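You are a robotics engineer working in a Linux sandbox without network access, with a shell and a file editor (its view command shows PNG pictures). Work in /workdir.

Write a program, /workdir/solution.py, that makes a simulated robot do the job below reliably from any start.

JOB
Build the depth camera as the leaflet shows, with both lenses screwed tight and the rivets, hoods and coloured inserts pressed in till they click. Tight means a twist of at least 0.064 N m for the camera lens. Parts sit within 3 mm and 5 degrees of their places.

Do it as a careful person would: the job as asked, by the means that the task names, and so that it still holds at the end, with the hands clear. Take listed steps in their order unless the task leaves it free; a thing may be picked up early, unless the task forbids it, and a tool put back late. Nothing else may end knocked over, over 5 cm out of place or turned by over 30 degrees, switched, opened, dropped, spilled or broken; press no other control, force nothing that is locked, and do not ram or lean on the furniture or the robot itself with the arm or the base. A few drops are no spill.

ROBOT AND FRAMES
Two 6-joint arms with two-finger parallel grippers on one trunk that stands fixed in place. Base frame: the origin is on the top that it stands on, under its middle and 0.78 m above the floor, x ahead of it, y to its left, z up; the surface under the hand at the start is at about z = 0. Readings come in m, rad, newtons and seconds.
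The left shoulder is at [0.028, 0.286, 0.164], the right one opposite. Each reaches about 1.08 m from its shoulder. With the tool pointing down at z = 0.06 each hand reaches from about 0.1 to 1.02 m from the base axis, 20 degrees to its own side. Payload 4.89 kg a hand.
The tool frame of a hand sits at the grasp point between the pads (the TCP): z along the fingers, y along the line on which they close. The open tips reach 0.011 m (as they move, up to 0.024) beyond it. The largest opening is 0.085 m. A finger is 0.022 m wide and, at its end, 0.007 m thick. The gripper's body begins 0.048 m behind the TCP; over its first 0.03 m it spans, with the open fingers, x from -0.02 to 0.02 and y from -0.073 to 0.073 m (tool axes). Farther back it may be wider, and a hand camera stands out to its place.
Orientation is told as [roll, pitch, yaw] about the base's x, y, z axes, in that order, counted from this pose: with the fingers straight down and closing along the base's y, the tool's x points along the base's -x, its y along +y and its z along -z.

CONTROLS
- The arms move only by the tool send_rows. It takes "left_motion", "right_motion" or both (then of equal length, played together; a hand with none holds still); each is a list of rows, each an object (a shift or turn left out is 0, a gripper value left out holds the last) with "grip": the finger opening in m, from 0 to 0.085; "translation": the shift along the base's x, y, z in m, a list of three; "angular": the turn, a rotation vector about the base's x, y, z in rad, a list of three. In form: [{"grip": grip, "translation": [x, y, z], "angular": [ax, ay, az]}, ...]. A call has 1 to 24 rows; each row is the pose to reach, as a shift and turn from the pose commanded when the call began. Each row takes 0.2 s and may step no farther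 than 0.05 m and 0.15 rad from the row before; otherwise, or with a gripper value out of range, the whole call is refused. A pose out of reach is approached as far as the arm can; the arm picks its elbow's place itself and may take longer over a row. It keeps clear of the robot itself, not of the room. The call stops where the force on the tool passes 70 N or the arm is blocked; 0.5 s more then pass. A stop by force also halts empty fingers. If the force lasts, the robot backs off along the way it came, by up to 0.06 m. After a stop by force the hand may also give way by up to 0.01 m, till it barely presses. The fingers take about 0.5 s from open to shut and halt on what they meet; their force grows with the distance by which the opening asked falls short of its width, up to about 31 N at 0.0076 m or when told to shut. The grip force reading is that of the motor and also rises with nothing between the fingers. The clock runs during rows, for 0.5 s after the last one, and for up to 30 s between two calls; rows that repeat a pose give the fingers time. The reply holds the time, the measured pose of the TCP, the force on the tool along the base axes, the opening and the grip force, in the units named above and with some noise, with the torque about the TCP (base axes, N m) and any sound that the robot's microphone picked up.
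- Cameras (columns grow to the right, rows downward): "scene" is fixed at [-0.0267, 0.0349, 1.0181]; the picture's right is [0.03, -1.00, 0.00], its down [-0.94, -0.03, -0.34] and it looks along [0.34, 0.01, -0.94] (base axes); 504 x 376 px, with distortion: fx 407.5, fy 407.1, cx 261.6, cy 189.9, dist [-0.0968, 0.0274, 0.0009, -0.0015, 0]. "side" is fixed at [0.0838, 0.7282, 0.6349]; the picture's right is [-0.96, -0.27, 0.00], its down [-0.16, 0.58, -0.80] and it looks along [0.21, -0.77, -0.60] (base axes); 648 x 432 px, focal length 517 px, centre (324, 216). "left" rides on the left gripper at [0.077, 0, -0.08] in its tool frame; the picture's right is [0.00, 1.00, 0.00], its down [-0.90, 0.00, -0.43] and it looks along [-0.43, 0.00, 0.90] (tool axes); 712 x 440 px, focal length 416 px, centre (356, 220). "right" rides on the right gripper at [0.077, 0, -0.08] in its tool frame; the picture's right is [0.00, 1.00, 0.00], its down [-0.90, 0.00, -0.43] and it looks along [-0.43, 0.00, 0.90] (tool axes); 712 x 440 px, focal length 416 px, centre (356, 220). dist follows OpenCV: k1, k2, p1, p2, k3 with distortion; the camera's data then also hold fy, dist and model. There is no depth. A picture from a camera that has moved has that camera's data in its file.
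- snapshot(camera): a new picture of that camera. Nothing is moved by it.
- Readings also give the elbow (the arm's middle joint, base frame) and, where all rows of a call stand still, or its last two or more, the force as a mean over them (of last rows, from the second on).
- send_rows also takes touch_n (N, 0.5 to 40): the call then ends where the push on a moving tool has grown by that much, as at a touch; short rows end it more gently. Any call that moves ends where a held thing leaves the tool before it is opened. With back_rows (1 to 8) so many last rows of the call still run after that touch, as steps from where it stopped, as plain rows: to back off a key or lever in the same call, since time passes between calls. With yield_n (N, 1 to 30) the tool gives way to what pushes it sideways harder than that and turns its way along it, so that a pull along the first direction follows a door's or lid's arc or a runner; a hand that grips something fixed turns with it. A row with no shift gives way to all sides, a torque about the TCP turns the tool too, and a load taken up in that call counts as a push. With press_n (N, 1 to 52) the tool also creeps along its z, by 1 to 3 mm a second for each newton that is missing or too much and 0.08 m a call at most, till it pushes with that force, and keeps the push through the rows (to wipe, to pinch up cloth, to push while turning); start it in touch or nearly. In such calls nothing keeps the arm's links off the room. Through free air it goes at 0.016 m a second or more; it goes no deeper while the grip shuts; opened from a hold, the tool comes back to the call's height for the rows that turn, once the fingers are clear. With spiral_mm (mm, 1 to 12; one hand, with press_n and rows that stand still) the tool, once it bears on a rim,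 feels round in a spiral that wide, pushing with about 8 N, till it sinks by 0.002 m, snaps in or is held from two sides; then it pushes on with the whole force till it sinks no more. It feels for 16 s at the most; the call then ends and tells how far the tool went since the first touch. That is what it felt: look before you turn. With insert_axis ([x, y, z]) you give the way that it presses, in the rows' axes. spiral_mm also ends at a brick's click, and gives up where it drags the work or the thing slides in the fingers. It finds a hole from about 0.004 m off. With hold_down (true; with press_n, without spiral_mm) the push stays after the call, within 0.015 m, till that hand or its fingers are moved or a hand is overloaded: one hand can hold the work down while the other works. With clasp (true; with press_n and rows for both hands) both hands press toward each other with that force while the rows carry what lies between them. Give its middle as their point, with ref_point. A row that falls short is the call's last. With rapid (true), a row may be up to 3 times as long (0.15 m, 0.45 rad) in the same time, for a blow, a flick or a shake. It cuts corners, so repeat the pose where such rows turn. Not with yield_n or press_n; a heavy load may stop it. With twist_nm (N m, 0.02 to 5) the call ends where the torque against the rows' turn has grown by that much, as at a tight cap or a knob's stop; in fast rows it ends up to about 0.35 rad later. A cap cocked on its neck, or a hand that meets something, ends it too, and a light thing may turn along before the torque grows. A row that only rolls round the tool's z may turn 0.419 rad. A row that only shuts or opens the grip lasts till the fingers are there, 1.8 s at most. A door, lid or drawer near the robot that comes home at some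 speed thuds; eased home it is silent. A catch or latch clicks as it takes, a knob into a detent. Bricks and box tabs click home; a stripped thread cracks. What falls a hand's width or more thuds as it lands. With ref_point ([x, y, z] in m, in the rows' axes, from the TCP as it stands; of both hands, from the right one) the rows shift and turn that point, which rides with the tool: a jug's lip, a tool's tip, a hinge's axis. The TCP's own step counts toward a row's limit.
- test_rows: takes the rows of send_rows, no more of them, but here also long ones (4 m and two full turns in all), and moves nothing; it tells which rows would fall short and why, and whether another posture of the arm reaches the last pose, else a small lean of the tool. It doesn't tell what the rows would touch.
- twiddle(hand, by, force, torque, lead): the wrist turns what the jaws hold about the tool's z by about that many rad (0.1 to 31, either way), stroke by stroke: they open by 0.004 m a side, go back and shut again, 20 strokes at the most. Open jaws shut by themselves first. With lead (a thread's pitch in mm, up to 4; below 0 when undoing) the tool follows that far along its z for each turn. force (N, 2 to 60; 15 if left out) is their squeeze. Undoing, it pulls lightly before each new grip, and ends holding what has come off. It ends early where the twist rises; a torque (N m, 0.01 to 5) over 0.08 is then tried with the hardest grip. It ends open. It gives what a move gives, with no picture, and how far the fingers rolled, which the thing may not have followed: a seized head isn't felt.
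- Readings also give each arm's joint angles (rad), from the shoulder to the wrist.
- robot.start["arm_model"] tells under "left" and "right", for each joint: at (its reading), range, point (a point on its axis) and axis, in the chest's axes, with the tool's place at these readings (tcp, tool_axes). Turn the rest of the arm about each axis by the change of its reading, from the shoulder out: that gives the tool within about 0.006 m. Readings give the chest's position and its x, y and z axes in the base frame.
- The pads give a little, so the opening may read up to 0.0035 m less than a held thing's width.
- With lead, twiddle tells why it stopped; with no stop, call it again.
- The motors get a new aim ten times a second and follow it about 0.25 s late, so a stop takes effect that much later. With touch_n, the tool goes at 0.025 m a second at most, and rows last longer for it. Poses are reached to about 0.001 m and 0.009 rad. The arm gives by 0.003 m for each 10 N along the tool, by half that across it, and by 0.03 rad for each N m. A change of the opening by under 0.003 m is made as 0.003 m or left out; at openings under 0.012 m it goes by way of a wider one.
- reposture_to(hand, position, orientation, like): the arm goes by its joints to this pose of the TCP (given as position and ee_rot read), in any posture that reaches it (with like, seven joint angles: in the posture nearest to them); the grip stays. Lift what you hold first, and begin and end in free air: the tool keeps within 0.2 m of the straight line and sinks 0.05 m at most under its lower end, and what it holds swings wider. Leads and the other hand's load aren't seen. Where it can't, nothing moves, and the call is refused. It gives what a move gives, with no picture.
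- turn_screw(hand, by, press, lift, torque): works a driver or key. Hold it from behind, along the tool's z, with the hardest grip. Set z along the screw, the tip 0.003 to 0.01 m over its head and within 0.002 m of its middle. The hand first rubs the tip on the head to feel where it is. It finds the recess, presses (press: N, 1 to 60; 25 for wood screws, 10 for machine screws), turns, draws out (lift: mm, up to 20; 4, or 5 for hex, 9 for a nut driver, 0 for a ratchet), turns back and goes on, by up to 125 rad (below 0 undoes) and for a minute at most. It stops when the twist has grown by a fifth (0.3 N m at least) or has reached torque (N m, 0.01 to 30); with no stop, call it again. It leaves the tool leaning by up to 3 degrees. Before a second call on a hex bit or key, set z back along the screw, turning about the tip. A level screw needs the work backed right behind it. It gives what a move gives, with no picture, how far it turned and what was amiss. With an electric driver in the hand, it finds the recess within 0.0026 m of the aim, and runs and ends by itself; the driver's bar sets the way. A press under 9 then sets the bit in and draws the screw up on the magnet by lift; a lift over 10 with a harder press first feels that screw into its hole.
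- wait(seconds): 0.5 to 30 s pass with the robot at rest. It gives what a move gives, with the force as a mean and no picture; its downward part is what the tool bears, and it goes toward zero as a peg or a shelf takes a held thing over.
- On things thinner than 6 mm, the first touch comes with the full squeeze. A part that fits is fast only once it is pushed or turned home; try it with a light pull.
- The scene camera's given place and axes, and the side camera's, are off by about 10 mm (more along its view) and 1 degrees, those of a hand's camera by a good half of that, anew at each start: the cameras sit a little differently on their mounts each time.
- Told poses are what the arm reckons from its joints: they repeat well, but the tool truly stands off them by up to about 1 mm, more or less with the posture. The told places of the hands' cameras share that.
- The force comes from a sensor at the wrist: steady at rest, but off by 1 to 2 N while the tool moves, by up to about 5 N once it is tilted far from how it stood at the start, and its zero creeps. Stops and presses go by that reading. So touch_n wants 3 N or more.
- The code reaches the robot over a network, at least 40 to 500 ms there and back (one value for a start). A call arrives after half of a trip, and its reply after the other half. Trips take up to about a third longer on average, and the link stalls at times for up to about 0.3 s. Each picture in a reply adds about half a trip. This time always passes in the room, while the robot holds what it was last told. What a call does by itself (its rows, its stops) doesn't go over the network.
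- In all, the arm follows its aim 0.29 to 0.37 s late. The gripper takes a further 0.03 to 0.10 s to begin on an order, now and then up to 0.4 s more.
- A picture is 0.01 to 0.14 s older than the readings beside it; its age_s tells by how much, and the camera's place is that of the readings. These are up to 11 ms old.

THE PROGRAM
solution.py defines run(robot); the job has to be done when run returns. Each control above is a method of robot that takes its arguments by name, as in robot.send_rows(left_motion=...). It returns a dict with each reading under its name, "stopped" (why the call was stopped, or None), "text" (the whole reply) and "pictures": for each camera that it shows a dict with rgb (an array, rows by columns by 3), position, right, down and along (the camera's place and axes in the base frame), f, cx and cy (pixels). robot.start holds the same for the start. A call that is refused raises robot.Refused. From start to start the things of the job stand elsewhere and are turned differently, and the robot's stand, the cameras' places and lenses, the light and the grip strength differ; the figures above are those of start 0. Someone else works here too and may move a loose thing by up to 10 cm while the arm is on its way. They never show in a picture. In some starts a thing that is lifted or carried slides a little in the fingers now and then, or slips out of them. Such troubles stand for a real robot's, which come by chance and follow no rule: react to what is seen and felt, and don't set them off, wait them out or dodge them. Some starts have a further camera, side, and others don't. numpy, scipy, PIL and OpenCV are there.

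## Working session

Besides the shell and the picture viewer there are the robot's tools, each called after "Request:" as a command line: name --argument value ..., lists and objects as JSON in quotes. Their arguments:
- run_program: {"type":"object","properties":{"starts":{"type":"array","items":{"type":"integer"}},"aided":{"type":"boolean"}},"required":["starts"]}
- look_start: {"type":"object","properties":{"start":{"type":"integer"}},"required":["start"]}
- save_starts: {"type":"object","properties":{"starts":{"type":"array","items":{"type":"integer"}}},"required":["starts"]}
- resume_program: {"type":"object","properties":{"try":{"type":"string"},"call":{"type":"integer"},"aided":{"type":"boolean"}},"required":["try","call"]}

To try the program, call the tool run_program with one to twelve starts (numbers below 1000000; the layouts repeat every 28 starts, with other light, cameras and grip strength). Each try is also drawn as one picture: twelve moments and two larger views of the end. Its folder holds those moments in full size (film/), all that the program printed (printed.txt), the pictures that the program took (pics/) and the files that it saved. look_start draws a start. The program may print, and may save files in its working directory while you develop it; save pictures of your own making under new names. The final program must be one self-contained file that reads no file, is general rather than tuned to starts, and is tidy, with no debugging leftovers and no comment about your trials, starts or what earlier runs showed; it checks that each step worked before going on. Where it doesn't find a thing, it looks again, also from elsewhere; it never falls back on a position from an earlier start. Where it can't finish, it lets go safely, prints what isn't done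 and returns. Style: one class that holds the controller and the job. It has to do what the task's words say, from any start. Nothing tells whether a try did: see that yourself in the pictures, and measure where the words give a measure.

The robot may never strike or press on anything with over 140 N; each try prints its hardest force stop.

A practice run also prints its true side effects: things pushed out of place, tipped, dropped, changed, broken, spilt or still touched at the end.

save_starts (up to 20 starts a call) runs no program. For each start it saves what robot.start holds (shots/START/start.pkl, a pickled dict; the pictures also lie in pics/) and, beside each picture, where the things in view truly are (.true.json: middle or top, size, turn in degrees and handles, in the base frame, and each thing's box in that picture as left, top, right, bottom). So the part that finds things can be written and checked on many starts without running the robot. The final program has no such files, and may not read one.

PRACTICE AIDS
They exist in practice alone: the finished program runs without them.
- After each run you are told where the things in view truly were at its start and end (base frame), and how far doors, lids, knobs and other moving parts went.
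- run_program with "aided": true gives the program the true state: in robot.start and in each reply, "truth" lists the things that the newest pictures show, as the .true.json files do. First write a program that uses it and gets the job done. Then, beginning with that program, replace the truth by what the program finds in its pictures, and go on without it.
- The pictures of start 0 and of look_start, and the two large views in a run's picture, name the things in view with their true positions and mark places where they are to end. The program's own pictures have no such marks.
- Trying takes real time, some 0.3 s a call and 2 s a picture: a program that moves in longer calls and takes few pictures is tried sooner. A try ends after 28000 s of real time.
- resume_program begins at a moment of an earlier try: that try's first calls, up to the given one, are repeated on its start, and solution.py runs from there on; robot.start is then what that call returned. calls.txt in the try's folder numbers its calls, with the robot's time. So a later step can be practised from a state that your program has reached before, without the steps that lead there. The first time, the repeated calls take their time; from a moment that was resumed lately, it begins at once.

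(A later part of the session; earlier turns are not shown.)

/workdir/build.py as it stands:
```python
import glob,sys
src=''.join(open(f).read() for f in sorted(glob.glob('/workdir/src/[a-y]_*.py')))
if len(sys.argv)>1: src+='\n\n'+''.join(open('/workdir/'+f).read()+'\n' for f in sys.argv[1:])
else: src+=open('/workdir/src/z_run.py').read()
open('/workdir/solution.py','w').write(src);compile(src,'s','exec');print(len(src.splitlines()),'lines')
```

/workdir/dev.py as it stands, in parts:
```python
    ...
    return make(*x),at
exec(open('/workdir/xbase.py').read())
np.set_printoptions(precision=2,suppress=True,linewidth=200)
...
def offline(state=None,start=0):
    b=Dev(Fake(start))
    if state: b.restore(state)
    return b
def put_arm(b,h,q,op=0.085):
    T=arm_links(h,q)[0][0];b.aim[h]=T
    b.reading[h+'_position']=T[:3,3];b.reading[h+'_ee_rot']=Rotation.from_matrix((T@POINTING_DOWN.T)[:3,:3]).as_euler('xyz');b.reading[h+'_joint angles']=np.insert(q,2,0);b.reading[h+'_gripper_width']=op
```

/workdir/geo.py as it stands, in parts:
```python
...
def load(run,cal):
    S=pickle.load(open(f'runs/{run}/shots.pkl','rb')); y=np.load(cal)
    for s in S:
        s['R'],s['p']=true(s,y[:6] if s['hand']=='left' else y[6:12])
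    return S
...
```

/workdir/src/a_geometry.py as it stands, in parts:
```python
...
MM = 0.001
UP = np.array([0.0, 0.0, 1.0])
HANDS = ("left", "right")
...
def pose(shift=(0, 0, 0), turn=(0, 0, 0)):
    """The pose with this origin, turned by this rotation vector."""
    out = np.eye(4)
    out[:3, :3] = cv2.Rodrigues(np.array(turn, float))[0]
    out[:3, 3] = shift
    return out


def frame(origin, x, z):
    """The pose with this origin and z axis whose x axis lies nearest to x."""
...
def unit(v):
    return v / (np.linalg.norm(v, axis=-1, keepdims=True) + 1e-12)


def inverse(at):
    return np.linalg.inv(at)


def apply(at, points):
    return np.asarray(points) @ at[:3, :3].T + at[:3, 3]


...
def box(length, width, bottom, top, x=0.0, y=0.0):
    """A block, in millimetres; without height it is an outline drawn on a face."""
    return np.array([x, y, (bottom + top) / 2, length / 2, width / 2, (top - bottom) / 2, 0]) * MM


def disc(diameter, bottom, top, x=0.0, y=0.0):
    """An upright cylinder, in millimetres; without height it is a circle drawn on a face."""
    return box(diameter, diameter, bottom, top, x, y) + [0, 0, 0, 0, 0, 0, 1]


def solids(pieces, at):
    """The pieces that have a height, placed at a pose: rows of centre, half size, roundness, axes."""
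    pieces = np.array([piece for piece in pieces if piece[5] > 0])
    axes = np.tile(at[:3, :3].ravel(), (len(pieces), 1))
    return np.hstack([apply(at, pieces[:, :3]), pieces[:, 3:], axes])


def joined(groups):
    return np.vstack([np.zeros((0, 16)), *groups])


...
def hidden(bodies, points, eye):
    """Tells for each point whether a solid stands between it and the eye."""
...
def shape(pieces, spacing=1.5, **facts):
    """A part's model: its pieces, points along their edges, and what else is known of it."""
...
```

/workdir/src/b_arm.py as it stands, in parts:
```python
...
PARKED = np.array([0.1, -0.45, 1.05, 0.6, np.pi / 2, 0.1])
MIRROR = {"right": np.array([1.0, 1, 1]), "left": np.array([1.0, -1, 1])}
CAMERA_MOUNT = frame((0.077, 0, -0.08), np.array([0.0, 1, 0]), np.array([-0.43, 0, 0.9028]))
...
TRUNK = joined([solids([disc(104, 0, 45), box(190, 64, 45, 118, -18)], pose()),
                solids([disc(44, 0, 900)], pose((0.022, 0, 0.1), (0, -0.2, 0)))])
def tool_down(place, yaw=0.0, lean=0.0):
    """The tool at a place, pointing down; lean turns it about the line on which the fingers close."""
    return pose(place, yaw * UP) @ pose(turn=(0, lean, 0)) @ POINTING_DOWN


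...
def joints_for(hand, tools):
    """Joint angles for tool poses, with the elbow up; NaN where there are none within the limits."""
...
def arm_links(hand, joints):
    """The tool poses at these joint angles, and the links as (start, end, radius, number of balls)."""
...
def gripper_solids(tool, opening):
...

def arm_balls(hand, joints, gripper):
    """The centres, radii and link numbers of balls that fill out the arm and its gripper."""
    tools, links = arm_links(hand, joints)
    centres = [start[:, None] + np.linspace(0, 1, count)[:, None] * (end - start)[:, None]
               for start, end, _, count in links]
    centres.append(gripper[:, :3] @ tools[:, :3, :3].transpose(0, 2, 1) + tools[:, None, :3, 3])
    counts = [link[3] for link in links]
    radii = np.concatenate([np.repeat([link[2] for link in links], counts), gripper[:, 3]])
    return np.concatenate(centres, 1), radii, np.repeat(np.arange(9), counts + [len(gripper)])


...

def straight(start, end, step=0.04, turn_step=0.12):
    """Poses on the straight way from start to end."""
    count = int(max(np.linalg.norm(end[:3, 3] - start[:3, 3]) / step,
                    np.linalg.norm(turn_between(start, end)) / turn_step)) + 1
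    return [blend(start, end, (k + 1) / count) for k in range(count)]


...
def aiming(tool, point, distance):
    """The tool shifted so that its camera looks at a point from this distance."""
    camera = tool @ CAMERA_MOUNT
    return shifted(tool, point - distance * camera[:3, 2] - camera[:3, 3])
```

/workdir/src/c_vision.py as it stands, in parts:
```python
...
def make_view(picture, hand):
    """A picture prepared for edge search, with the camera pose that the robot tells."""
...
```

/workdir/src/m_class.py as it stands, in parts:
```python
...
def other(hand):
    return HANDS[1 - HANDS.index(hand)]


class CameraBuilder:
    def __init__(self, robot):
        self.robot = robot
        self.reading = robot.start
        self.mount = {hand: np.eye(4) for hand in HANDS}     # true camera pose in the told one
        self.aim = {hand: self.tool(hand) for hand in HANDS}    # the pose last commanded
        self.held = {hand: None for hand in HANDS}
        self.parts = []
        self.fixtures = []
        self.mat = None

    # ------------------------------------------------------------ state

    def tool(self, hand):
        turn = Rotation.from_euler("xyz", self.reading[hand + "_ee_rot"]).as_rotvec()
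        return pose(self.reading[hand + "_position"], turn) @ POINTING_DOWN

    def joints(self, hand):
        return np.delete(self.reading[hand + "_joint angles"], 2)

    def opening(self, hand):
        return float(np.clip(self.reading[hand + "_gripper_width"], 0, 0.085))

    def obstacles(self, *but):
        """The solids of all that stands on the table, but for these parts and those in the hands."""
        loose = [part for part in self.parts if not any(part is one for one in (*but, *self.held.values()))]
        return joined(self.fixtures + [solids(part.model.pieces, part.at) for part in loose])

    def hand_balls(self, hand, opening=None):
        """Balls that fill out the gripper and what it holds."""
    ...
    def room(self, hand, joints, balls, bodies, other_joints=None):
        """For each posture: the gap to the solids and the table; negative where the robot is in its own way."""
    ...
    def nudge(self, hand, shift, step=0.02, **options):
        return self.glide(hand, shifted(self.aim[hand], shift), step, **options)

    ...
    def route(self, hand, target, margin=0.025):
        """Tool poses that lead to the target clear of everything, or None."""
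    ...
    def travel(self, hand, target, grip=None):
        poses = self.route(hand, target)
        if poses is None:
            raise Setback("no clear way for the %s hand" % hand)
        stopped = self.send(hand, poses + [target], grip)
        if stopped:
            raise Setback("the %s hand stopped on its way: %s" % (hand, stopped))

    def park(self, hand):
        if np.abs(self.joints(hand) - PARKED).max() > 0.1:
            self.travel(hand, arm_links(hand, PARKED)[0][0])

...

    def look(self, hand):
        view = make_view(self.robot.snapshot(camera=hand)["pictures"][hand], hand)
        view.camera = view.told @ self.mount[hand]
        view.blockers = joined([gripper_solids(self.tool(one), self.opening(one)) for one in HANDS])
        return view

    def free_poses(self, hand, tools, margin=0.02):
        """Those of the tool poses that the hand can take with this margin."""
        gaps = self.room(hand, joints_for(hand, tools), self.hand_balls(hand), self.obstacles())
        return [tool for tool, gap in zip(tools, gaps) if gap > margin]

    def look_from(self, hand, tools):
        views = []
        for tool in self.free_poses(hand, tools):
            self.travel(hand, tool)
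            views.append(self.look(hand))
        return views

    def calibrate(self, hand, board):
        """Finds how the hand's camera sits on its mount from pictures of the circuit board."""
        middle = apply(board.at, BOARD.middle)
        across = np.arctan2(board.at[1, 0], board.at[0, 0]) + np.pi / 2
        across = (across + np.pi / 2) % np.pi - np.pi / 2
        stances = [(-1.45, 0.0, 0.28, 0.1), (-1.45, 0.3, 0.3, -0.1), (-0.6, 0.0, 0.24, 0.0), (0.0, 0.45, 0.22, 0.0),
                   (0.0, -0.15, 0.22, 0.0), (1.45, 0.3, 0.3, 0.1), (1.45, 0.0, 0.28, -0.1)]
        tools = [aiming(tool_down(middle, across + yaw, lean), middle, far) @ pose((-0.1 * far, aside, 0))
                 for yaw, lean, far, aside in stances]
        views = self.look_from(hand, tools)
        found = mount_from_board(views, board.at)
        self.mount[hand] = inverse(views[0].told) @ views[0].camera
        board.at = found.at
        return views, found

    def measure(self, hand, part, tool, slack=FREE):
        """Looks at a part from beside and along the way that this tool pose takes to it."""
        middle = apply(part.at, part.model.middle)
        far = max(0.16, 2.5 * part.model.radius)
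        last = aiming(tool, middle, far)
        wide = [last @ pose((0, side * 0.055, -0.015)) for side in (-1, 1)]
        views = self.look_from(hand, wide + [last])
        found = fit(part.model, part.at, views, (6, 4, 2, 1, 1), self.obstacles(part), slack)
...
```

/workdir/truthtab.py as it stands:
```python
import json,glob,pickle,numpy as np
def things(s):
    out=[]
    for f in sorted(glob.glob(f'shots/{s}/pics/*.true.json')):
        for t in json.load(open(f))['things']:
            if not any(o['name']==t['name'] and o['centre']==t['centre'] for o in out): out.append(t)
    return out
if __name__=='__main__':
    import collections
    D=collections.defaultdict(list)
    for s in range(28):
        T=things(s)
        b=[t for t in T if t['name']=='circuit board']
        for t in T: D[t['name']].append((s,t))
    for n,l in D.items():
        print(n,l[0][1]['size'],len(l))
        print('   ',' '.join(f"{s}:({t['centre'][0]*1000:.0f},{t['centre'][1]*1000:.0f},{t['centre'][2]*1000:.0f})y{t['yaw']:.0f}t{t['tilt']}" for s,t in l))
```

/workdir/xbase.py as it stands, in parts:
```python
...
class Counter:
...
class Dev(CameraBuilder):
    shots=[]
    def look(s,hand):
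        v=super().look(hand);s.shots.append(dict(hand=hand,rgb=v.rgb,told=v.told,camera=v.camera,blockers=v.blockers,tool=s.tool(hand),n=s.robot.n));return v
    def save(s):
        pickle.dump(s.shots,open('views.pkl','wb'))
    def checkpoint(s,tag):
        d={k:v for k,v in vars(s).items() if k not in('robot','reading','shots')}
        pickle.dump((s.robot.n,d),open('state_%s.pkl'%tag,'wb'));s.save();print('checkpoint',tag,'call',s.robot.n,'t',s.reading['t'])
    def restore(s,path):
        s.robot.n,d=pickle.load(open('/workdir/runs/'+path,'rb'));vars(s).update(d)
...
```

Request:
resume_program --try "022_start0" --call 357 --aided true

```text
start 0: the program crashed; ended at 669 s after 40 calls; force stops 0; side effects: none; picture: runs/023_start0/film.png
truly, at the start (base frame, m): camera back middle [0.244, 0.001, 0.026], turned -20.0 degrees; circuit board middle [0.432, 0.102, 0.018], turned -90.0 degrees; image sensor middle [0.439, 0.32, 0.013], turned 7.0 degrees; image sensor middle [0.344, 0.134, 0.015], turned -56.0 degrees; dot projector middle [0.192, 0.173, 0.009], turned -90.0 degrees; heat sink middle [0.232, 0.227, 0.015], turned 136.0 degrees; camera cover middle [0.476, -0.187, 0.023], turned 88.0 degrees; push rivet middle [0.423, -0.229, 0.019], turned -28.0 degrees; camera lens middle [0.287, -0.183, 0.021], turned -105.0 degrees; lens hood middle [0.22, 0.316, 0.021], turned -153.0 degrees; push rivet middle [0.373, -0.236, 0.019], turned -25.0 degrees; camera lens middle [0.464, -0.345, 0.021], turned 53.0 degrees; lens hood middle [0.216, -0.31, 0.023], turned -29.0 degrees; projector window middle [0.326, 0.233, 0.014], turned 38.0 degrees; status lens middle [0.199, -0.183, 0.006], turned 121.0 degrees; letter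 r middle [0.641, -0.304, 0.072], turned -101.0 degrees
truly, at the end (base frame, m): camera back middle [0.337, -0.025, 0.027], turned -90.0 degrees; image sensor middle [0.336, 0.026, 0.039], turned 180.0 degrees; dot projector middle [0.192, 0.173, 0.009], turned -90.0 degrees; heat sink middle [0.335, -0.042, 0.039], turned -90.0 degrees; camera cover middle [0.337, -0.025, 0.041], turned -90.0 degrees; camera lens middle [0.336, -0.077, 0.065], turned -15.0 degrees; lens hood middle [0.22, 0.316, 0.021], turned -154.0 degrees; push rivet middle [0.337, 0.061, 0.053], turned -154.0 degrees; camera lens middle [0.464, -0.345, 0.021], turned 53.0 degrees; lens hood middle [0.336, -0.077, 0.07], turned 15.0 degrees; projector window middle [0.337, -0.009, 0.057], turned -52.0 degrees; status lens middle [0.199, -0.183, 0.006], turned 121.0 degrees; camera kit board middle [0.343, -0.018, 0.01], turned -90.0 degrees; letter m middle [0.561, -0.088, 0.03], turned -98.0 degrees; camera leaflet middle [0.576, 0.171, 0.133], turned -90.0 degrees; letter r middle [0.641, -0.304, 0.072], turned -101.0 degrees
  after share 0.77 [ 0.35  0.27 -1.14]
lens hood 3 share 0.78 [ 216.35 -310.67    5.79] z[-0.0, -0.0, 1.0] yaw-0.0
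took lens hood None 0.0343 [0.1, 0.2, 0.4] [-0.3   0.08  2.52] z[0.004, 0.004, 1.0] yaw1.0
  in hand share 0.60 shift [ 0.04 -0.11  0.  ] turn [-0.13 -0.62 -0.03] mid [-6.05 -0.17 22.55]
  host share 0.68 [336.48 -29.73  23.15] z[0.0, -0.0, 1.0] yaw-90.3 2
5    resid [ 0.28  4.95 25.24] [ -0.54  -3.13 -17.22]
   above [ 3.68  3.32 25.24] F [-0.3 -0.8 -0.1] M [-14.  -5.   2.]  
   down [3.41 3.   1.25] F [-0.3 -0.2  1.4] M [-2. -6.  3.] stopped in row 20 (right hand): the force on the tool changed by as much as was asked; the commanded 
   truth [0.22, 0.316, 0.021] 15 [0.0, 0.042]
   truth [0.336, -0.077, 0.071] 0 [0.054, 0.089]
checkpoint hood0 call 387 t 657.0
   push [3.41 3.   1.15] F [-0.6 -0.8  2.8] M [ 1. -3.  3.]  
   push [3.62 2.93 1.05] F [-1.7 -1.7  8.5] M [-4. -4.  4.]  
   push [3.63 2.81 1.04] F [-2.  -2.4 11.3] M [-6.  5.  2.]  
   push [3.85 2.74 0.94] F [-3.2 -3.3 16.9] M [-10.   8.   3.]  
   push [3.91 2.86 0.85] F [-2.3 -3.6 19.1] M [-10.  -4.   4.]  
   push [ 3.15  2.67 -0.16] F [-4.7 -8.4 23.4] M [-8.  9.  1.]  snap
   truth [0.22, 0.316, 0.021] 15 [0.0, 0.042]
   truth [0.336, -0.077, 0.07] 0 [0.053, 0.087]
  after share 0.88 [ 0.03  0.17 -0.3 ]
checkpoint hood1 call 397 t 668.4
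Traceback (most recent call last):
  File "solution.py", line 976, in run
    h,seat=b.flipstep('right',b.part('status lens',0),cover,16,44);b.truth('status lens');b.letgo(h,seat)
           ~~~~~~~~~~^^^^^^^^^^^^^^^^^^^^^^^^^^^^^^^^^^^^^^^^^^^^^
  File "solution.py", line 934, in flipstep
    s.fetch(hand,part,None,grips_from_below(part.model))
    ~~~~~~~^^^^^^^^^^^^^^^^^^^^^^^^^^^^^^^^^^^^^^^^^^^^^
  File "solution.py", line 892, in fetch
    g,_=s.best_grip(hand,part,seat,grips);op=min(g.width+0.016,.085)
                                                 ^^^^^^^
AttributeError: 'NoneType' object has no attribute 'width'
```

```bash
cd /workdir && cat runs/023*/printed.txt | head -24 | cut -c1-200
```

```text
  after share 0.77 [ 0.35  0.27 -1.14]
lens hood 3 share 0.78 [ 216.35 -310.67    5.79] z[-0.0, -0.0, 1.0] yaw-0.0
took lens hood None 0.0343 [0.1, 0.2, 0.4] [-0.3   0.08  2.52] z[0.004, 0.004, 1.0] yaw1.0
  in hand share 0.60 shift [ 0.04 -0.11  0.  ] turn [-0.13 -0.62 -0.03] mid [-6.05 -0.17 22.55]
  host share 0.68 [336.48 -29.73  23.15] z[0.0, -0.0, 1.0] yaw-90.3 2
5    resid [ 0.28  4.95 25.24] [ -0.54  -3.13 -17.22]
   above [ 3.68  3.32 25.24] F [-0.3 -0.8 -0.1] M [-14.  -5.   2.]  
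   down [3.41 3.   1.25] F [-0.3 -0.2  1.4] M [-2. -6.  3.] stopped in row 20 (right hand): the force on the tool changed by as much as was asked; the commanded 
   truth [0.22, 0.316, 0.021] 15 [0.0, 0.042]
   truth [0.336, -0.077, 0.071] 0 [0.054, 0.089]
checkpoint hood0 call 387 t 657.0
   push [3.41 3.   1.15] F [-0.6 -0.8  2.8] M [ 1. -3.  3.]  
   push [3.62 2.93 1.05] F [-1.7 -1.7  8.5] M [-4. -4.  4.]  
   push [3.63 2.81 1.04] F [-2.  -2.4 11.3] M [-6.  5.  2.]  
   push [3.85 2.74 0.94] F [-3.2 -3.3 16.9] M [-10.   8.   3.]  
   push [3.91 2.86 0.85] F [-2.3 -3.6 19.1] M [-10.  -4.   4.]  
   push [ 3.15  2.67 -0.16] F [-4.7 -8.4 23.4] M [-8.  9.  1.]  snap
   truth [0.22, 0.316, 0.021] 15 [0.0, 0.042]
   truth [0.336, -0.077, 0.07] 0 [0.053, 0.087]
  after share 0.88 [ 0.03  0.17 -0.3 ]
checkpoint hood1 call 397 t 668.4
Traceback (most recent call last):
```

```bash
cd /workdir && cat > t.py <<'E'
from truthtab import *
import collections
D=collections.defaultdict(list)
for s in range(40):
    T=things(s);m=[t for t in T if t['name']=='camera kit board']
    b=[t for t in T if t['name']=='circuit board']
    if not b: print(s,'no board');continue
    b=b[0]
    for t in T:
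        D[t['name']].append(np.r_[np.array(t['centre'][:2])-b['centre'][:2],t['centre'][2],t['yaw']])
    if s==0:
        for t in T:
            if 'letter' in t['name'] or 'leaf' in t['name'] or 'kit' in t['name']: print({k:v for k,v in t.items() if k!='box'})
np.set_printoptions(precision=3,suppress=True,linewidth=200)
for n,l in D.items():
    l=np.array(l);print(n,len(l),l.min(0),l.max(0))
print(sorted(set(tuple(np.round(x[:2],2).tolist()) for x in D['camera leaflet'])))
for s in range(40):
    S=pickle.load(open(f'shots/{s}/start.pkl','rb'))
    print(s,[(k,round(p['f']),p['rgb'].shape[:2],'dist' in p) for k,p in S['pictures'].items() if k in('left','right')][0],np.round(S['left_position'],2),np.round(S['right_position'],2),S['left_ee_rot'],S['chest position']) if s%6==0 else 0
    assert all(p['f']==416 or abs(p['f']-416)<1 and 'dist' not in p for k,p in S['pictures'].items() if k in('left','right'))
E
python t.py
```

```text
{'name': 'letter r', 'centre': [0.641, -0.304, 0.072], 'size': [0.057, 0.04, 0.06], 'yaw': -101.0, 'tilt': 0, 'foot_top_z': [0.042, 0.102]}
camera back 40 [  -0.228   -0.212    0.025 -177.   ] [ -0.088   0.027   0.027 178.   ]
circuit board 40 [  0.      0.      0.018 -91.   ] [  0.      0.      0.018 -87.   ]
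image sensor 80 [  -0.237   -0.298    0.009 -177.   ] [  0.01    0.218   0.015 178.   ]
dot projector 40 [  -0.243   -0.239    0.009 -166.   ] [ -0.003   0.233   0.015 159.   ]
heat sink 40 [  -0.23    -0.211    0.011 -175.   ] [ -0.019   0.221   0.015 164.   ]
camera cover 40 [ -0.058  -0.381   0.022 -91.   ] [  0.045  -0.167   0.023 179.   ]
push rivet 80 [  -0.272   -0.476    0.008 -172.   ] [  0.048  -0.017   0.019 180.   ]
camera lens 80 [  -0.252   -0.482    0.014 -180.   ] [  0.065   0.029   0.021 170.   ]
lens hood 80 [  -0.229   -0.463    0.02  -178.   ] [  0.049   0.221   0.023 164.   ]
projector window 40 [  -0.235   -0.125    0.008 -178.   ] [  0.019   0.238   0.014 175.   ]
status lens 39 [  -0.233   -0.458    0.006 -174.   ] [  0.079  -0.143   0.012 156.   ]
letter r 12 [   0.209   -0.406    0.072 -101.   ] [   0.215   -0.406    0.072 -101.   ]
camera leaflet 21 [  0.143   0.073   0.133 -90.   ] [  0.169   0.092   0.133 -90.   ]
capital letter s 1 [   0.26    -0.42     0.072 -105.   ] [   0.26    -0.42     0.072 -105.   ]
letter m 3 [  0.129  -0.19    0.03  -98.   ] [  0.133  -0.173   0.03  -98.   ]
letter a 2 [  0.208  -0.466   0.072 -11.   ] [  0.208  -0.466   0.072 -11.   ]
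letter w 2 [   0.227   -0.536    0.072 -101.   ] [   0.227   -0.536    0.072 -101.   ]
[(0.14, 0.07), (0.17, 0.09)]
0 ('right', 416, (440, 712), False) [0.54 0.17 0.3 ] [ 0.58 -0.27  0.27] [0.0, 0.0, 0.0] [0.0002, 0.0002, 0.1639]
6 ('right', 416, (440, 712), False) [0.54 0.14 0.33] [ 0.54 -0.3   0.33] [0.0, 0.0, 0.0] [-0.0001, 0.0001, 0.1641]
12 ('right', 416, (440, 712), False) [0.55 0.13 0.27] [ 0.48 -0.35  0.27] [0.0, 0.0, 0.0] [-0.0002, 0.0001, 0.1641]
18 ('right', 416, (440, 712), False) [0.54 0.16 0.36] [ 0.66 -0.29  0.3 ] [0.002, 0.0, 0.0] [-0.0001, -0.0001, 0.1639]
24 ('right', 416, (440, 712), False) [0.47 0.31 0.31] [ 0.55 -0.12  0.29] [0.0, 0.0, 0.0] [-0.0, 0.0001, 0.1639]
30 ('right', 416, (440, 712), False) [0.54 0.14 0.29] [ 0.57 -0.26  0.26] [0.0, 0.0, 0.0] [-0.0001, -0.0, 0.164]
36 ('right', 416, (440, 712), False) [0.6  0.02 0.29] [ 0.52 -0.47  0.26] [0.002, 0.002, -0.002] [0.0, 0.0003, 0.1641]
```

View /workdir/view/scenes1.png

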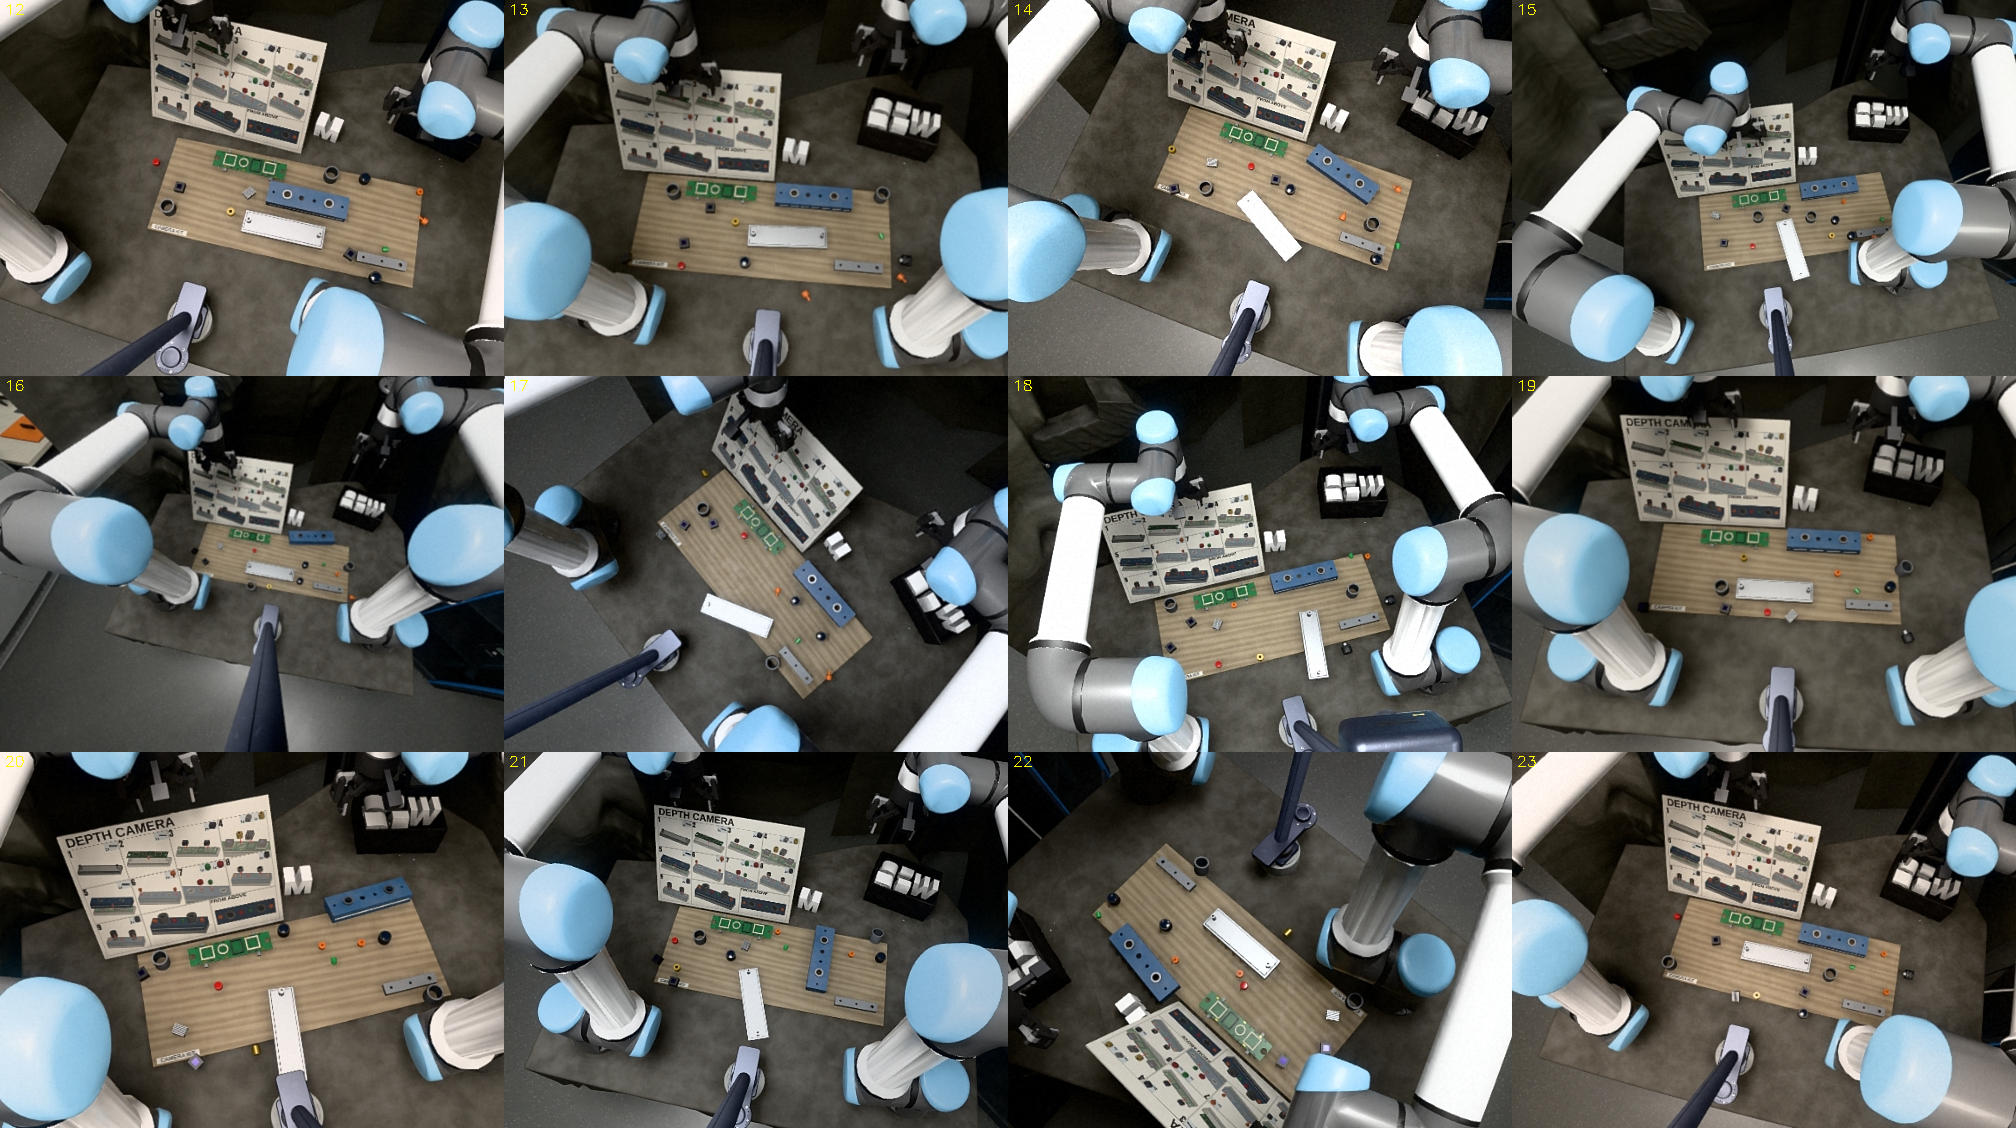

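```bash
cd /workdir && python - <<'E'
s=open('src/b_arm.py').read()
s=s.replace('''def arm_balls(hand''','''def arm_solids(hand, joints, opening):
    tools, links = arm_links(hand, joints)
    rods = [solids([disc(2 * radius / MM, -20, np.linalg.norm(end - start) / MM + 20)], frame(start[0], np.ones(3), (end - start)[0]))
            for start, end, radius, _ in links[:-1]]
    return joined([*rods, gripper_solids(tools[0], opening)])


def arm_balls(hand''').replace("\n\n\n\ndef straight","\n\n\ndef straight")
open('src/b_arm.py','w').write(s)
s=open('src/m_class.py').read()
a=s.index("    def look(self");b=s.index("    def free_poses")
s=s[:a]+'''    def look(self, hand):
        view = make_view(self.robot.snapshot(camera=hand)["pictures"][hand], hand)
        view.camera = view.told @ self.mount[hand]
        view.blockers = joined([TRUNK] + [arm_solids(one, self.joints(one), self.opening(one)) for one in HANDS]
                               + [solids(part.model.pieces, self.tool(one) @ part.in_hand)
                                  for one, part in self.held.items() if part])
        return view

    def vantages(self, hand, spots, far, count=250):
        """Free tool poses from which the camera looks at these spots: each with how well and whence it sees them."""
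        picture = self.robot.start["pictures"][hand]
        field = np.array([picture["cx"], picture["cy"]]) / picture["f"] * 0.88
        tools = [aiming(tool_down(UP, self.random.uniform(-np.pi, np.pi), self.random.uniform(-0.2, 0.35)),
                        (self.random.choice(spots) + self.random.choice(spots)) / 2, far * self.random.uniform(0.9, 1.15))
                 for _ in range(count)]
        postures, bodies = joints_for(hand, tools), self.obstacles()
        gaps = self.room(hand, postures, self.hand_balls(hand), bodies, PARKED)
        screens = joined([TRUNK, arm_solids(other(hand), PARKED, 0.085), bodies[bodies[:, 2] > 0.1]])
        for k in np.flatnonzero(gaps > 0.03):
            camera = tools[k] @ CAMERA_MOUNT
            local = apply(inverse(camera), spots)
            sight = unit(camera[:3, 3] - spots)
            seen = (np.abs(local[:, :2]) < field * local[:, 2:]).all(1)
            seen &= ~hidden(joined([screens, arm_solids(hand, postures[k], self.opening(hand))]), spots, camera[:3, 3])
            worth = np.minimum(1, far / np.linalg.norm(local, axis=1)) * np.interp(sight[:, 2], [0.45, 0.7, 0.96, 1], [0, 1, 1, 0.5])
            yield Record(hand=hand, tool=tools[k], joints=postures[k], sight=sight, worth=seen * worth)

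    def scan(self, hands, spots, far, sides, most):
        """Takes pictures, this many at most, that show each of the spots from so many sides."""
        offers = [offer for hand in hands for offer in self.vantages(hand, spots, far)]
        wanted, chosen, views = np.full(len(spots), float(sides)), [], []
        while offers and len(chosen) < most:
            gains = [np.minimum(offer.worth, wanted) @ wanted * (1 - 0.03 * abs(offer.joints[5])) for offer in offers]
            if max(gains) < 0.02 * len(spots):
                break
            chosen.append(offers.pop(int(np.argmax(gains))))
            wanted = np.maximum(wanted - chosen[-1].worth, 0)
            for offer in offers:
                offer.worth = offer.worth * np.minimum(1, np.linalg.norm(offer.sight - chosen[-1].sight, axis=1) / 0.45)
        while chosen:
            costs = [np.abs(offer.joints - self.joints(offer.hand)).max() + 9 * hands.index(offer.hand) for offer in chosen]
            offer = chosen.pop(int(np.argmin(costs)))
            self.park(other(offer.hand))
            views += self.look_from(offer.hand, [offer.tool])
        return views

'''+s[b:]
s=s.replace('''        for tool in self.free_poses(hand, tools):
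            self.travel(hand, tool)
            views.append(self.look(hand))
''','''        for tool in self.free_poses(hand, tools):
            if self.route(hand, tool):
                self.travel(hand, tool)
                views.append(self.look(hand))
''')
s=s.replace("        self.mat = None\n","        self.mat = None\n        self.random = np.random.default_rng(0)\n")
open('src/m_class.py','w').write(s)
s=open('xbase.py').read()
s=s.replace("n=s.robot.n));return v","n=s.robot.n,tag=s.tag));return v").replace("    shots=[]\n","    shots=[];tag=''\n")
open('xbase.py','w').write(s)
E
cat > x7.py <<'E'
def setup(b,bc):
    b.mat=pose((bc[0]-0.09,bc[1]-0.12,0),(0,0,-np.pi/2))
    b.fixtures=[solids([box(660,260,0,6)],b.mat),solids([box(10,440,0,306,5)],pose((bc[0]+0.046,bc[1]+0.085,0),(0,np.radians(30),0))),
      solids([box(300,700,0,110,255,-420)],pose((bc[0],bc[1],0))),solids([box(900,1000,0,50)],pose((0.3,0,0)))]
def area(b):
    g=np.array([[x,y,0.015] for x in np.linspace(-0.4,0.4,21) for y in np.linspace(-0.2,0.2,11)]);g=apply(b.mat,g)
    return g
def run(robot):
    b=Dev(Counter(robot))
    try:
        for h in HANDS:
            b.nudge(h,0.15*UP,0.04)
        for h in HANDS: b.park(h)
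        b.tag='over'
        for h in HANDS: b.look(h)
        T=b.robot.snapshot(camera='scene')['truth']+robot.start['truth']
        bc=[t for t in T if t['name']=='circuit board'][0]['centre'];setup(b,bc)
        spots=np.array([[bc[0]+x,bc[1]+y,0.018] for x in(-0.025,0.025) for y in(-0.1,-0.05,0,0.05,0.1)])
        for h in HANDS:
            b.tag='cal';b.scan([h],spots,0.24,5,5)
        b.tag='survey';V=b.scan(['right','left'],area(b),0.38,3,10);print(len(V),b.reading['t'],b.robot.n,time.process_time())
    finally: b.save()
E
python build.py xbase.py x7.py; cat > t.py <<'E'
from dev import *
from truthtab import things
exec(open('x7.py').read())
for st in (0,24,8):
    b=offline(None,st)
    for h in HANDS: put_arm(b,h,PARKED)
    bc=[t for t in things(st) if t['name']=='circuit board'][0]['centre'];setup(b,bc)
    out=[]
    b.park=lambda h:None
    b.look_from=lambda h,t:[(h,t[0])]
    spots=np.array([[bc[0]+x,bc[1]+y,0.018] for x in(-0.025,0.025) for y in(-0.1,-0.05,0,0.05,0.1)])
    for a in ((['left'],spots,0.24,5,5),(['right'],spots,0.24,5,5),(['right','left'],area(b),0.38,3,10)):
        t=time.time();V=b.scan(*a);print(time.time()-t)
        for h,T in V: print('  ',h,(T@CAMERA_MOUNT)[:3,3],(T@CAMERA_MOUNT)[:3,2],joints_for(h,T)[0][5].round(1))
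E
python t.py | head -50
```

```text
1033 lines
0.3794708251953125
   left [0.36 0.01 0.23] [ 0.41  0.2  -0.89] 1.0
   left [0.43 0.24 0.22] [ 0.03 -0.49 -0.87] -1.2
   left [0.34 0.15 0.21] [ 0.51 -0.   -0.86] 0.3
   left [0.51 0.11 0.25] [-0.24 -0.14 -0.96] -2.1
   left [ 0.49 -0.02  0.22] [-0.14  0.43 -0.89] 2.4
0.336315393447876
   right [0.34 0.1  0.22] [ 0.42 -0.09 -0.9 ] 0.9
   right [ 0.41 -0.03  0.22] [ 0.22  0.45 -0.87] -0.5
   right [0.38 0.21 0.2 ] [ 0.34 -0.39 -0.86] 1.7
   right [0.52 0.08 0.21] [-0.41  0.19 -0.89] -2.0
   right [0.49 0.21 0.21] [-0.26 -0.38 -0.89] 3.0
1.388505458831787
   right [-0.05 -0.21  0.39] [ 0.48  0.15 -0.86] 0.9
   right [0.12 0.06 0.38] [ 0.44  0.01 -0.9 ] 1.0
   right [ 0.16 -0.29  0.38] [ 0.39  0.32 -0.87] -0.5
   right [ 0.35 -0.2   0.39] [-0.03 -0.25 -0.97] 1.6
   right [ 0.32 -0.46  0.37] [ 0.11  0.36 -0.93] -1.6
   right [0.12 0.38 0.35] [ 0.3  -0.52 -0.8 ] 2.4
   left [0.29 0.48 0.35] [ 0.08 -0.43 -0.9 ] -1.9
   left [0.41 0.38 0.35] [-0.19 -0.37 -0.91] -2.1
   left [0.39 0.11 0.43] [-0.11 -0.02 -0.99] -2.3
   left [ 0.61 -0.24  0.32] [-0.52  0.17 -0.84] -2.7
0.25611281394958496
   left [0.36 0.11 0.23] [ 0.41  0.2  -0.89] 0.8
   left [0.43 0.34 0.22] [ 0.03 -0.49 -0.87] -1.5
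   left [0.34 0.25 0.21] [ 0.51 -0.   -0.86] 0.1
   left [0.49 0.08 0.22] [-0.14  0.43 -0.89] 2.2
   left [0.51 0.21 0.25] [-0.24 -0.14 -0.96] -2.3
0.2519192695617676
   right [0.34 0.2  0.22] [ 0.42 -0.09 -0.9 ] 1.0
   right [0.41 0.07 0.22] [ 0.22  0.45 -0.87] -0.4
   right [0.38 0.31 0.2 ] [ 0.34 -0.39 -0.86] 1.8
   right [0.52 0.18 0.21] [-0.41  0.19 -0.89] -1.9
   right [0.55 0.29 0.22] [-0.49 -0.06 -0.87] -2.4
1.2611422538757324
   right [ 0.16 -0.19  0.38] [ 0.39  0.32 -0.87] -0.1
   right [0.12 0.16 0.38] [ 0.44  0.01 -0.9 ] 1.1
   right [-0.05 -0.11  0.39] [ 0.48  0.15 -0.86] 1.0
   right [ 0.32 -0.36  0.37] [ 0.11  0.36 -0.93] -1.2
   right [0.23 0.39 0.43] [ 0.03 -0.13 -0.99] 2.5
   left [ 0.4  -0.13  0.44] [ 0.09 -0.15 -0.98] -0.2
   left [0.29 0.58 0.35] [ 0.08 -0.43 -0.9 ] -2.3
   left [0.41 0.48 0.35] [-0.19 -0.37 -0.91] -2.4
   left [0.39 0.21 0.43] [-0.11 -0.02 -0.99] -2.6
   left [ 0.61 -0.14  0.32] [-0.52  0.17 -0.84] -2.8
0.24766325950622559
   left [ 0.31 -0.04  0.23] [ 0.41  0.2  -0.89] 1.1
   left [0.38 0.19 0.22] [ 0.03 -0.49 -0.87] -1.1
   left [0.29 0.1  0.21] [ 0.51 -0.   -0.86] 0.5
```

```bash
cd /workdir && python - <<'E'
s=open('src/m_class.py').read()
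s=s.replace("""            yield Record(hand=hand, tool=tools[k], joints=postures[k], sight=sight, worth=seen * worth)""",
"""            ease = 1 - 0.07 * abs(postures[k, 5]) - 0.8 * max(0, MIRROR[hand][1] * camera[1, 3])
            yield Record(hand=hand, tool=tools[k], joints=postures[k], sight=sight, worth=seen * worth, ease=ease)""")
s=s.replace("* (1 - 0.03 * abs(offer.joints[5])) for","* offer.ease for")
open('src/m_class.py','w').write(s)
E
python build.py xbase.py x7.py
```

```text
1034 lines
```

Request:
run_program --starts '[0,1,2,3]' --aided true

```text
start 0: the program ran to its end; ended at 96 s after 54 calls; force stops 0; side effects: none; picture: runs/024_start0/film.png
truly, at the start (base frame, m): camera back middle [0.244, 0.001, 0.026], turned -20.0 degrees; circuit board middle [0.432, 0.102, 0.018], turned -90.0 degrees; image sensor middle [0.439, 0.32, 0.013], turned 7.0 degrees; image sensor middle [0.344, 0.134, 0.015], turned -56.0 degrees; dot projector middle [0.192, 0.173, 0.009], turned -90.0 degrees; heat sink middle [0.232, 0.227, 0.015], turned 136.0 degrees; camera cover middle [0.476, -0.187, 0.023], turned 88.0 degrees; push rivet middle [0.423, -0.229, 0.019], turned -28.0 degrees; camera lens middle [0.287, -0.183, 0.021], turned -105.0 degrees; lens hood middle [0.22, 0.316, 0.021], turned -153.0 degrees; push rivet middle [0.373, -0.236, 0.019], turned -25.0 degrees; camera lens middle [0.464, -0.345, 0.021], turned 53.0 degrees; lens hood middle [0.216, -0.31, 0.023], turned -29.0 degrees; projector window middle [0.326, 0.233, 0.014], turned 38.0 degrees; status lens middle [0.199, -0.183, 0.006], turned 121.0 degrees; letter r middle [0.641, -0.304, 0.072], turned -101.0 degrees
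truly, at the end (base frame, m): camera back middle [0.244, 0.001, 0.026], turned -20.0 degrees; circuit board middle [0.432, 0.102, 0.018], turned -90.0 degrees; image sensor middle [0.439, 0.32, 0.013], turned 7.0 degrees; image sensor middle [0.344, 0.134, 0.015], turned -56.0 degrees; dot projector middle [0.192, 0.173, 0.009], turned -90.0 degrees; heat sink middle [0.232, 0.227, 0.015], turned 136.0 degrees; camera cover middle [0.476, -0.187, 0.023], turned 88.0 degrees; push rivet middle [0.423, -0.229, 0.019], turned -28.0 degrees; camera lens middle [0.287, -0.183, 0.021], turned -105.0 degrees; lens hood middle [0.22, 0.316, 0.021], turned -153.0 degrees; push rivet middle [0.373, -0.236, 0.019], turned -25.0 degrees; camera lens middle [0.464, -0.345, 0.021], turned 53.0 degrees; lens hood middle [0.216, -0.31, 0.023], turned -29.0 degrees; projector window middle [0.326, 0.233, 0.014], turned 38.0 degrees; status lens middle [0.199, -0.183, 0.006], turned 121.0 degrees; camera leaflet middle [0.576, 0.171, 0.133], turned -90.0 degrees
10 96.3 54 3.044630369

start 1: the program crashed; ended at 5 s after 3 calls; force stops 2, the hardest at 79 N; side effects: pressed on camera bracket with the arm or base; picture: runs/024_start1/film.png
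truly, at the start (base frame, m): camera back middle [0.154, 0.029, 0.026], turned -112.0 degrees; circuit board middle [0.382, 0.002, 0.018], turned -90.0 degrees; image sensor middle [0.392, 0.129, 0.015], turned 160.0 degrees; image sensor middle [0.297, 0.008, 0.015], turned -114.0 degrees; dot projector middle [0.163, -0.1, 0.015], turned 82.0 degrees; heat sink middle [0.3, -0.085, 0.015], turned 61.0 degrees; camera cover middle [0.384, -0.21, 0.023], turned 91.0 degrees; push rivet middle [0.187, -0.259, 0.019], turned -17.0 degrees; camera lens middle [0.171, -0.323, 0.021], turned -63.0 degrees; lens hood middle [0.291, 0.194, 0.023], turned 88.0 degrees; push rivet middle [0.121, -0.173, 0.008], turned 31.0 degrees; camera lens middle [0.398, -0.353, 0.021], turned 75.0 degrees; lens hood middle [0.423, -0.449, 0.02], turned -96.0 degrees; projector window middle [0.179, 0.207, 0.014], turned 142.0 degrees; camera leaflet middle [0.525, 0.075, 0.133], turned -90.0 degrees; letter r middle [0.591, -0.404, 0.072], turned -101.0 degrees
truly, at the end (base frame, m): camera back middle [0.154, 0.029, 0.026], turned -112.0 degrees; circuit board middle [0.382, 0.002, 0.018], turned -90.0 degrees; image sensor middle [0.392, 0.129, 0.015], turned 160.0 degrees; image sensor middle [0.297, 0.008, 0.015], turned -114.0 degrees; dot projector middle [0.163, -0.1, 0.015], turned 82.0 degrees; heat sink middle [0.3, -0.085, 0.015], turned 61.0 degrees; camera cover middle [0.384, -0.21, 0.023], turned 91.0 degrees; push rivet middle [0.187, -0.259, 0.019], turned -17.0 degrees; camera lens middle [0.171, -0.323, 0.021], turned -63.0 degrees; lens hood middle [0.291, 0.194, 0.023], turned 88.0 degrees; push rivet middle [0.121, -0.173, 0.008], turned 31.0 degrees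; camera lens middle [0.398, -0.353, 0.021], turned 75.0 degrees; lens hood middle [0.423, -0.449, 0.02], turned -96.0 degrees; projector window middle [0.179, 0.207, 0.014], turned 142.0 degrees; camera leaflet middle [0.525, 0.075, 0.133], turned -90.0 degrees; letter r middle [0.591, -0.404, 0.072], turned -101.0 degrees
Traceback (most recent call last):
  File "solution.py", line 1024, in run
    for h in HANDS: b.park(h)
                    ~~~~~~^^^
  File "solution.py", line 725, in park
    self.travel(hand, arm_links(hand, PARKED)[0][0])
    ~~~~~~~~~~~^^^^^^^^^^^^^^^^^^^^^^^^^^^^^^^^^^^^^
  File "solution.py", line 721, in travel
    raise Setback("the %s hand stopped on its way: %s" % (hand, stopped))
<run_path>.Setback: the left hand stopped on its way: stopped in row 3 (left hand): the force on the tool passed its limit at 79 N (the readings are from after the stop); the commanded pose is now the measured one

start 2: the program ran to its end; ended at 102 s after 54 calls; force stops 0; side effects: none; picture: runs/024_start2/film.png
truly, at the start (base frame, m): camera back middle [0.245, -0.026, 0.026], turned 0.0 degrees; circuit board middle [0.432, 0.002, 0.018], turned -90.0 degrees; image sensor middle [0.219, -0.092, 0.015], turned 28.0 degrees; image sensor middle [0.421, 0.193, 0.015], turned 162.0 degrees; dot projector middle [0.375, 0.209, 0.015], turned 129.0 degrees; heat sink middle [0.263, 0.041, 0.015], turned -97.0 degrees; camera cover middle [0.455, -0.269, 0.023], turned 68.0 degrees; push rivet middle [0.316, -0.364, 0.019], turned -79.0 degrees; camera lens middle [0.374, -0.107, 0.021], turned -124.0 degrees; lens hood middle [0.229, 0.223, 0.021], turned -178.0 degrees; push rivet middle [0.253, -0.089, 0.019], turned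 -154.0 degrees; camera lens middle [0.377, -0.406, 0.021], turned 61.0 degrees; lens hood middle [0.342, -0.279, 0.023], turned -21.0 degrees; projector window middle [0.22, 0.042, 0.014], turned 156.0 degrees; status lens middle [0.511, -0.42, 0.008], turned 106.0 degrees; capital letter s middle [0.692, -0.418, 0.072], turned -105.0 degrees
truly, at the end (base frame, m): camera back middle [0.245, -0.026, 0.026], turned 0.0 degrees; circuit board middle [0.432, 0.002, 0.018], turned -90.0 degrees; image sensor middle [0.219, -0.092, 0.015], turned 28.0 degrees; image sensor middle [0.421, 0.193, 0.015], turned 162.0 degrees; dot projector middle [0.375, 0.209, 0.015], turned 129.0 degrees; heat sink middle [0.263, 0.041, 0.015], turned -97.0 degrees; camera cover middle [0.455, -0.269, 0.023], turned 68.0 degrees; push rivet middle [0.316, -0.364, 0.019], turned -79.0 degrees; camera lens middle [0.374, -0.107, 0.021], turned -124.0 degrees; lens hood middle [0.229, 0.223, 0.021], turned -178.0 degrees; push rivet middle [0.253, -0.089, 0.019], turned -154.0 degrees; camera lens middle [0.377, -0.406, 0.021], turned 61.0 degrees; lens hood middle [0.342, -0.279, 0.023], turned -21.0 degrees; projector window middle [0.22, 0.042, 0.014], turned 156.0 degrees; status lens middle [0.511, -0.42, 0.008], turned 106.0 degrees; camera leaflet middle [0.575, 0.075, 0.133], turned -90.0 degrees
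10 102.0 54 3.258359111

start 3: the program ran to its end; ended at 119 s after 54 calls; force stops 0; side effects: none; picture: runs/024_start3/film.png
truly, at the start (base frame, m): camera back middle [0.282, -0.118, 0.027], turned -90.0 degrees; circuit board middle [0.432, 0.002, 0.018], turned -90.0 degrees; image sensor middle [0.335, -0.009, 0.015], turned 93.0 degrees; image sensor middle [0.236, 0.046, 0.015], turned 63.0 degrees; dot projector middle [0.338, -0.236, 0.015], turned -166.0 degrees; heat sink middle [0.225, 0.172, 0.015], turned 164.0 degrees; camera cover middle [0.432, -0.243, 0.023], turned -90.0 degrees; push rivet middle [0.221, -0.058, 0.019], turned 72.0 degrees; camera lens middle [0.277, -0.255, 0.021], turned 153.0 degrees; lens hood middle [0.332, 0.104, 0.023], turned -99.0 degrees; push rivet middle [0.348, -0.307, 0.019], turned 180.0 degrees; camera lens middle [0.287, -0.445, 0.021], turned -81.0 degrees; lens hood middle [0.344, -0.411, 0.023], turned -26.0 degrees; projector window middle [0.446, 0.226, 0.009], turned 10.0 degrees; status lens middle [0.365, -0.363, 0.012], turned 22.0 degrees; camera leaflet middle [0.575, 0.075, 0.133], turned -90.0 degrees
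truly, at the end (base frame, m): camera back middle [0.282, -0.118, 0.027], turned -90.0 degrees; circuit board middle [0.432, 0.002, 0.018], turned -90.0 degrees; image sensor middle [0.335, -0.009, 0.015], turned 93.0 degrees; image sensor middle [0.236, 0.046, 0.015], turned 63.0 degrees; dot projector middle [0.338, -0.236, 0.015], turned -166.0 degrees; heat sink middle [0.225, 0.172, 0.015], turned 164.0 degrees; camera cover middle [0.432, -0.243, 0.023], turned -90.0 degrees; push rivet middle [0.221, -0.058, 0.019], turned 72.0 degrees; camera lens middle [0.277, -0.255, 0.021], turned 153.0 degrees; lens hood middle [0.332, 0.104, 0.023], turned -99.0 degrees; push rivet middle [0.348, -0.307, 0.019], turned 180.0 degrees; camera lens middle [0.287, -0.445, 0.021], turned -81.0 degrees; lens hood middle [0.344, -0.411, 0.023], turned -26.0 degrees; projector window middle [0.446, 0.226, 0.009], turned 10.0 degrees; status lens middle [0.365, -0.363, 0.012], turned 22.0 degrees; camera leaflet middle [0.575, 0.075, 0.133], turned -90.0 degrees
10 118.1 54 3.113869016
```

```bash
cd /workdir; ls runs | tail -5
```

```text
023_start0
024_start0
024_start1
024_start2
024_start3
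```

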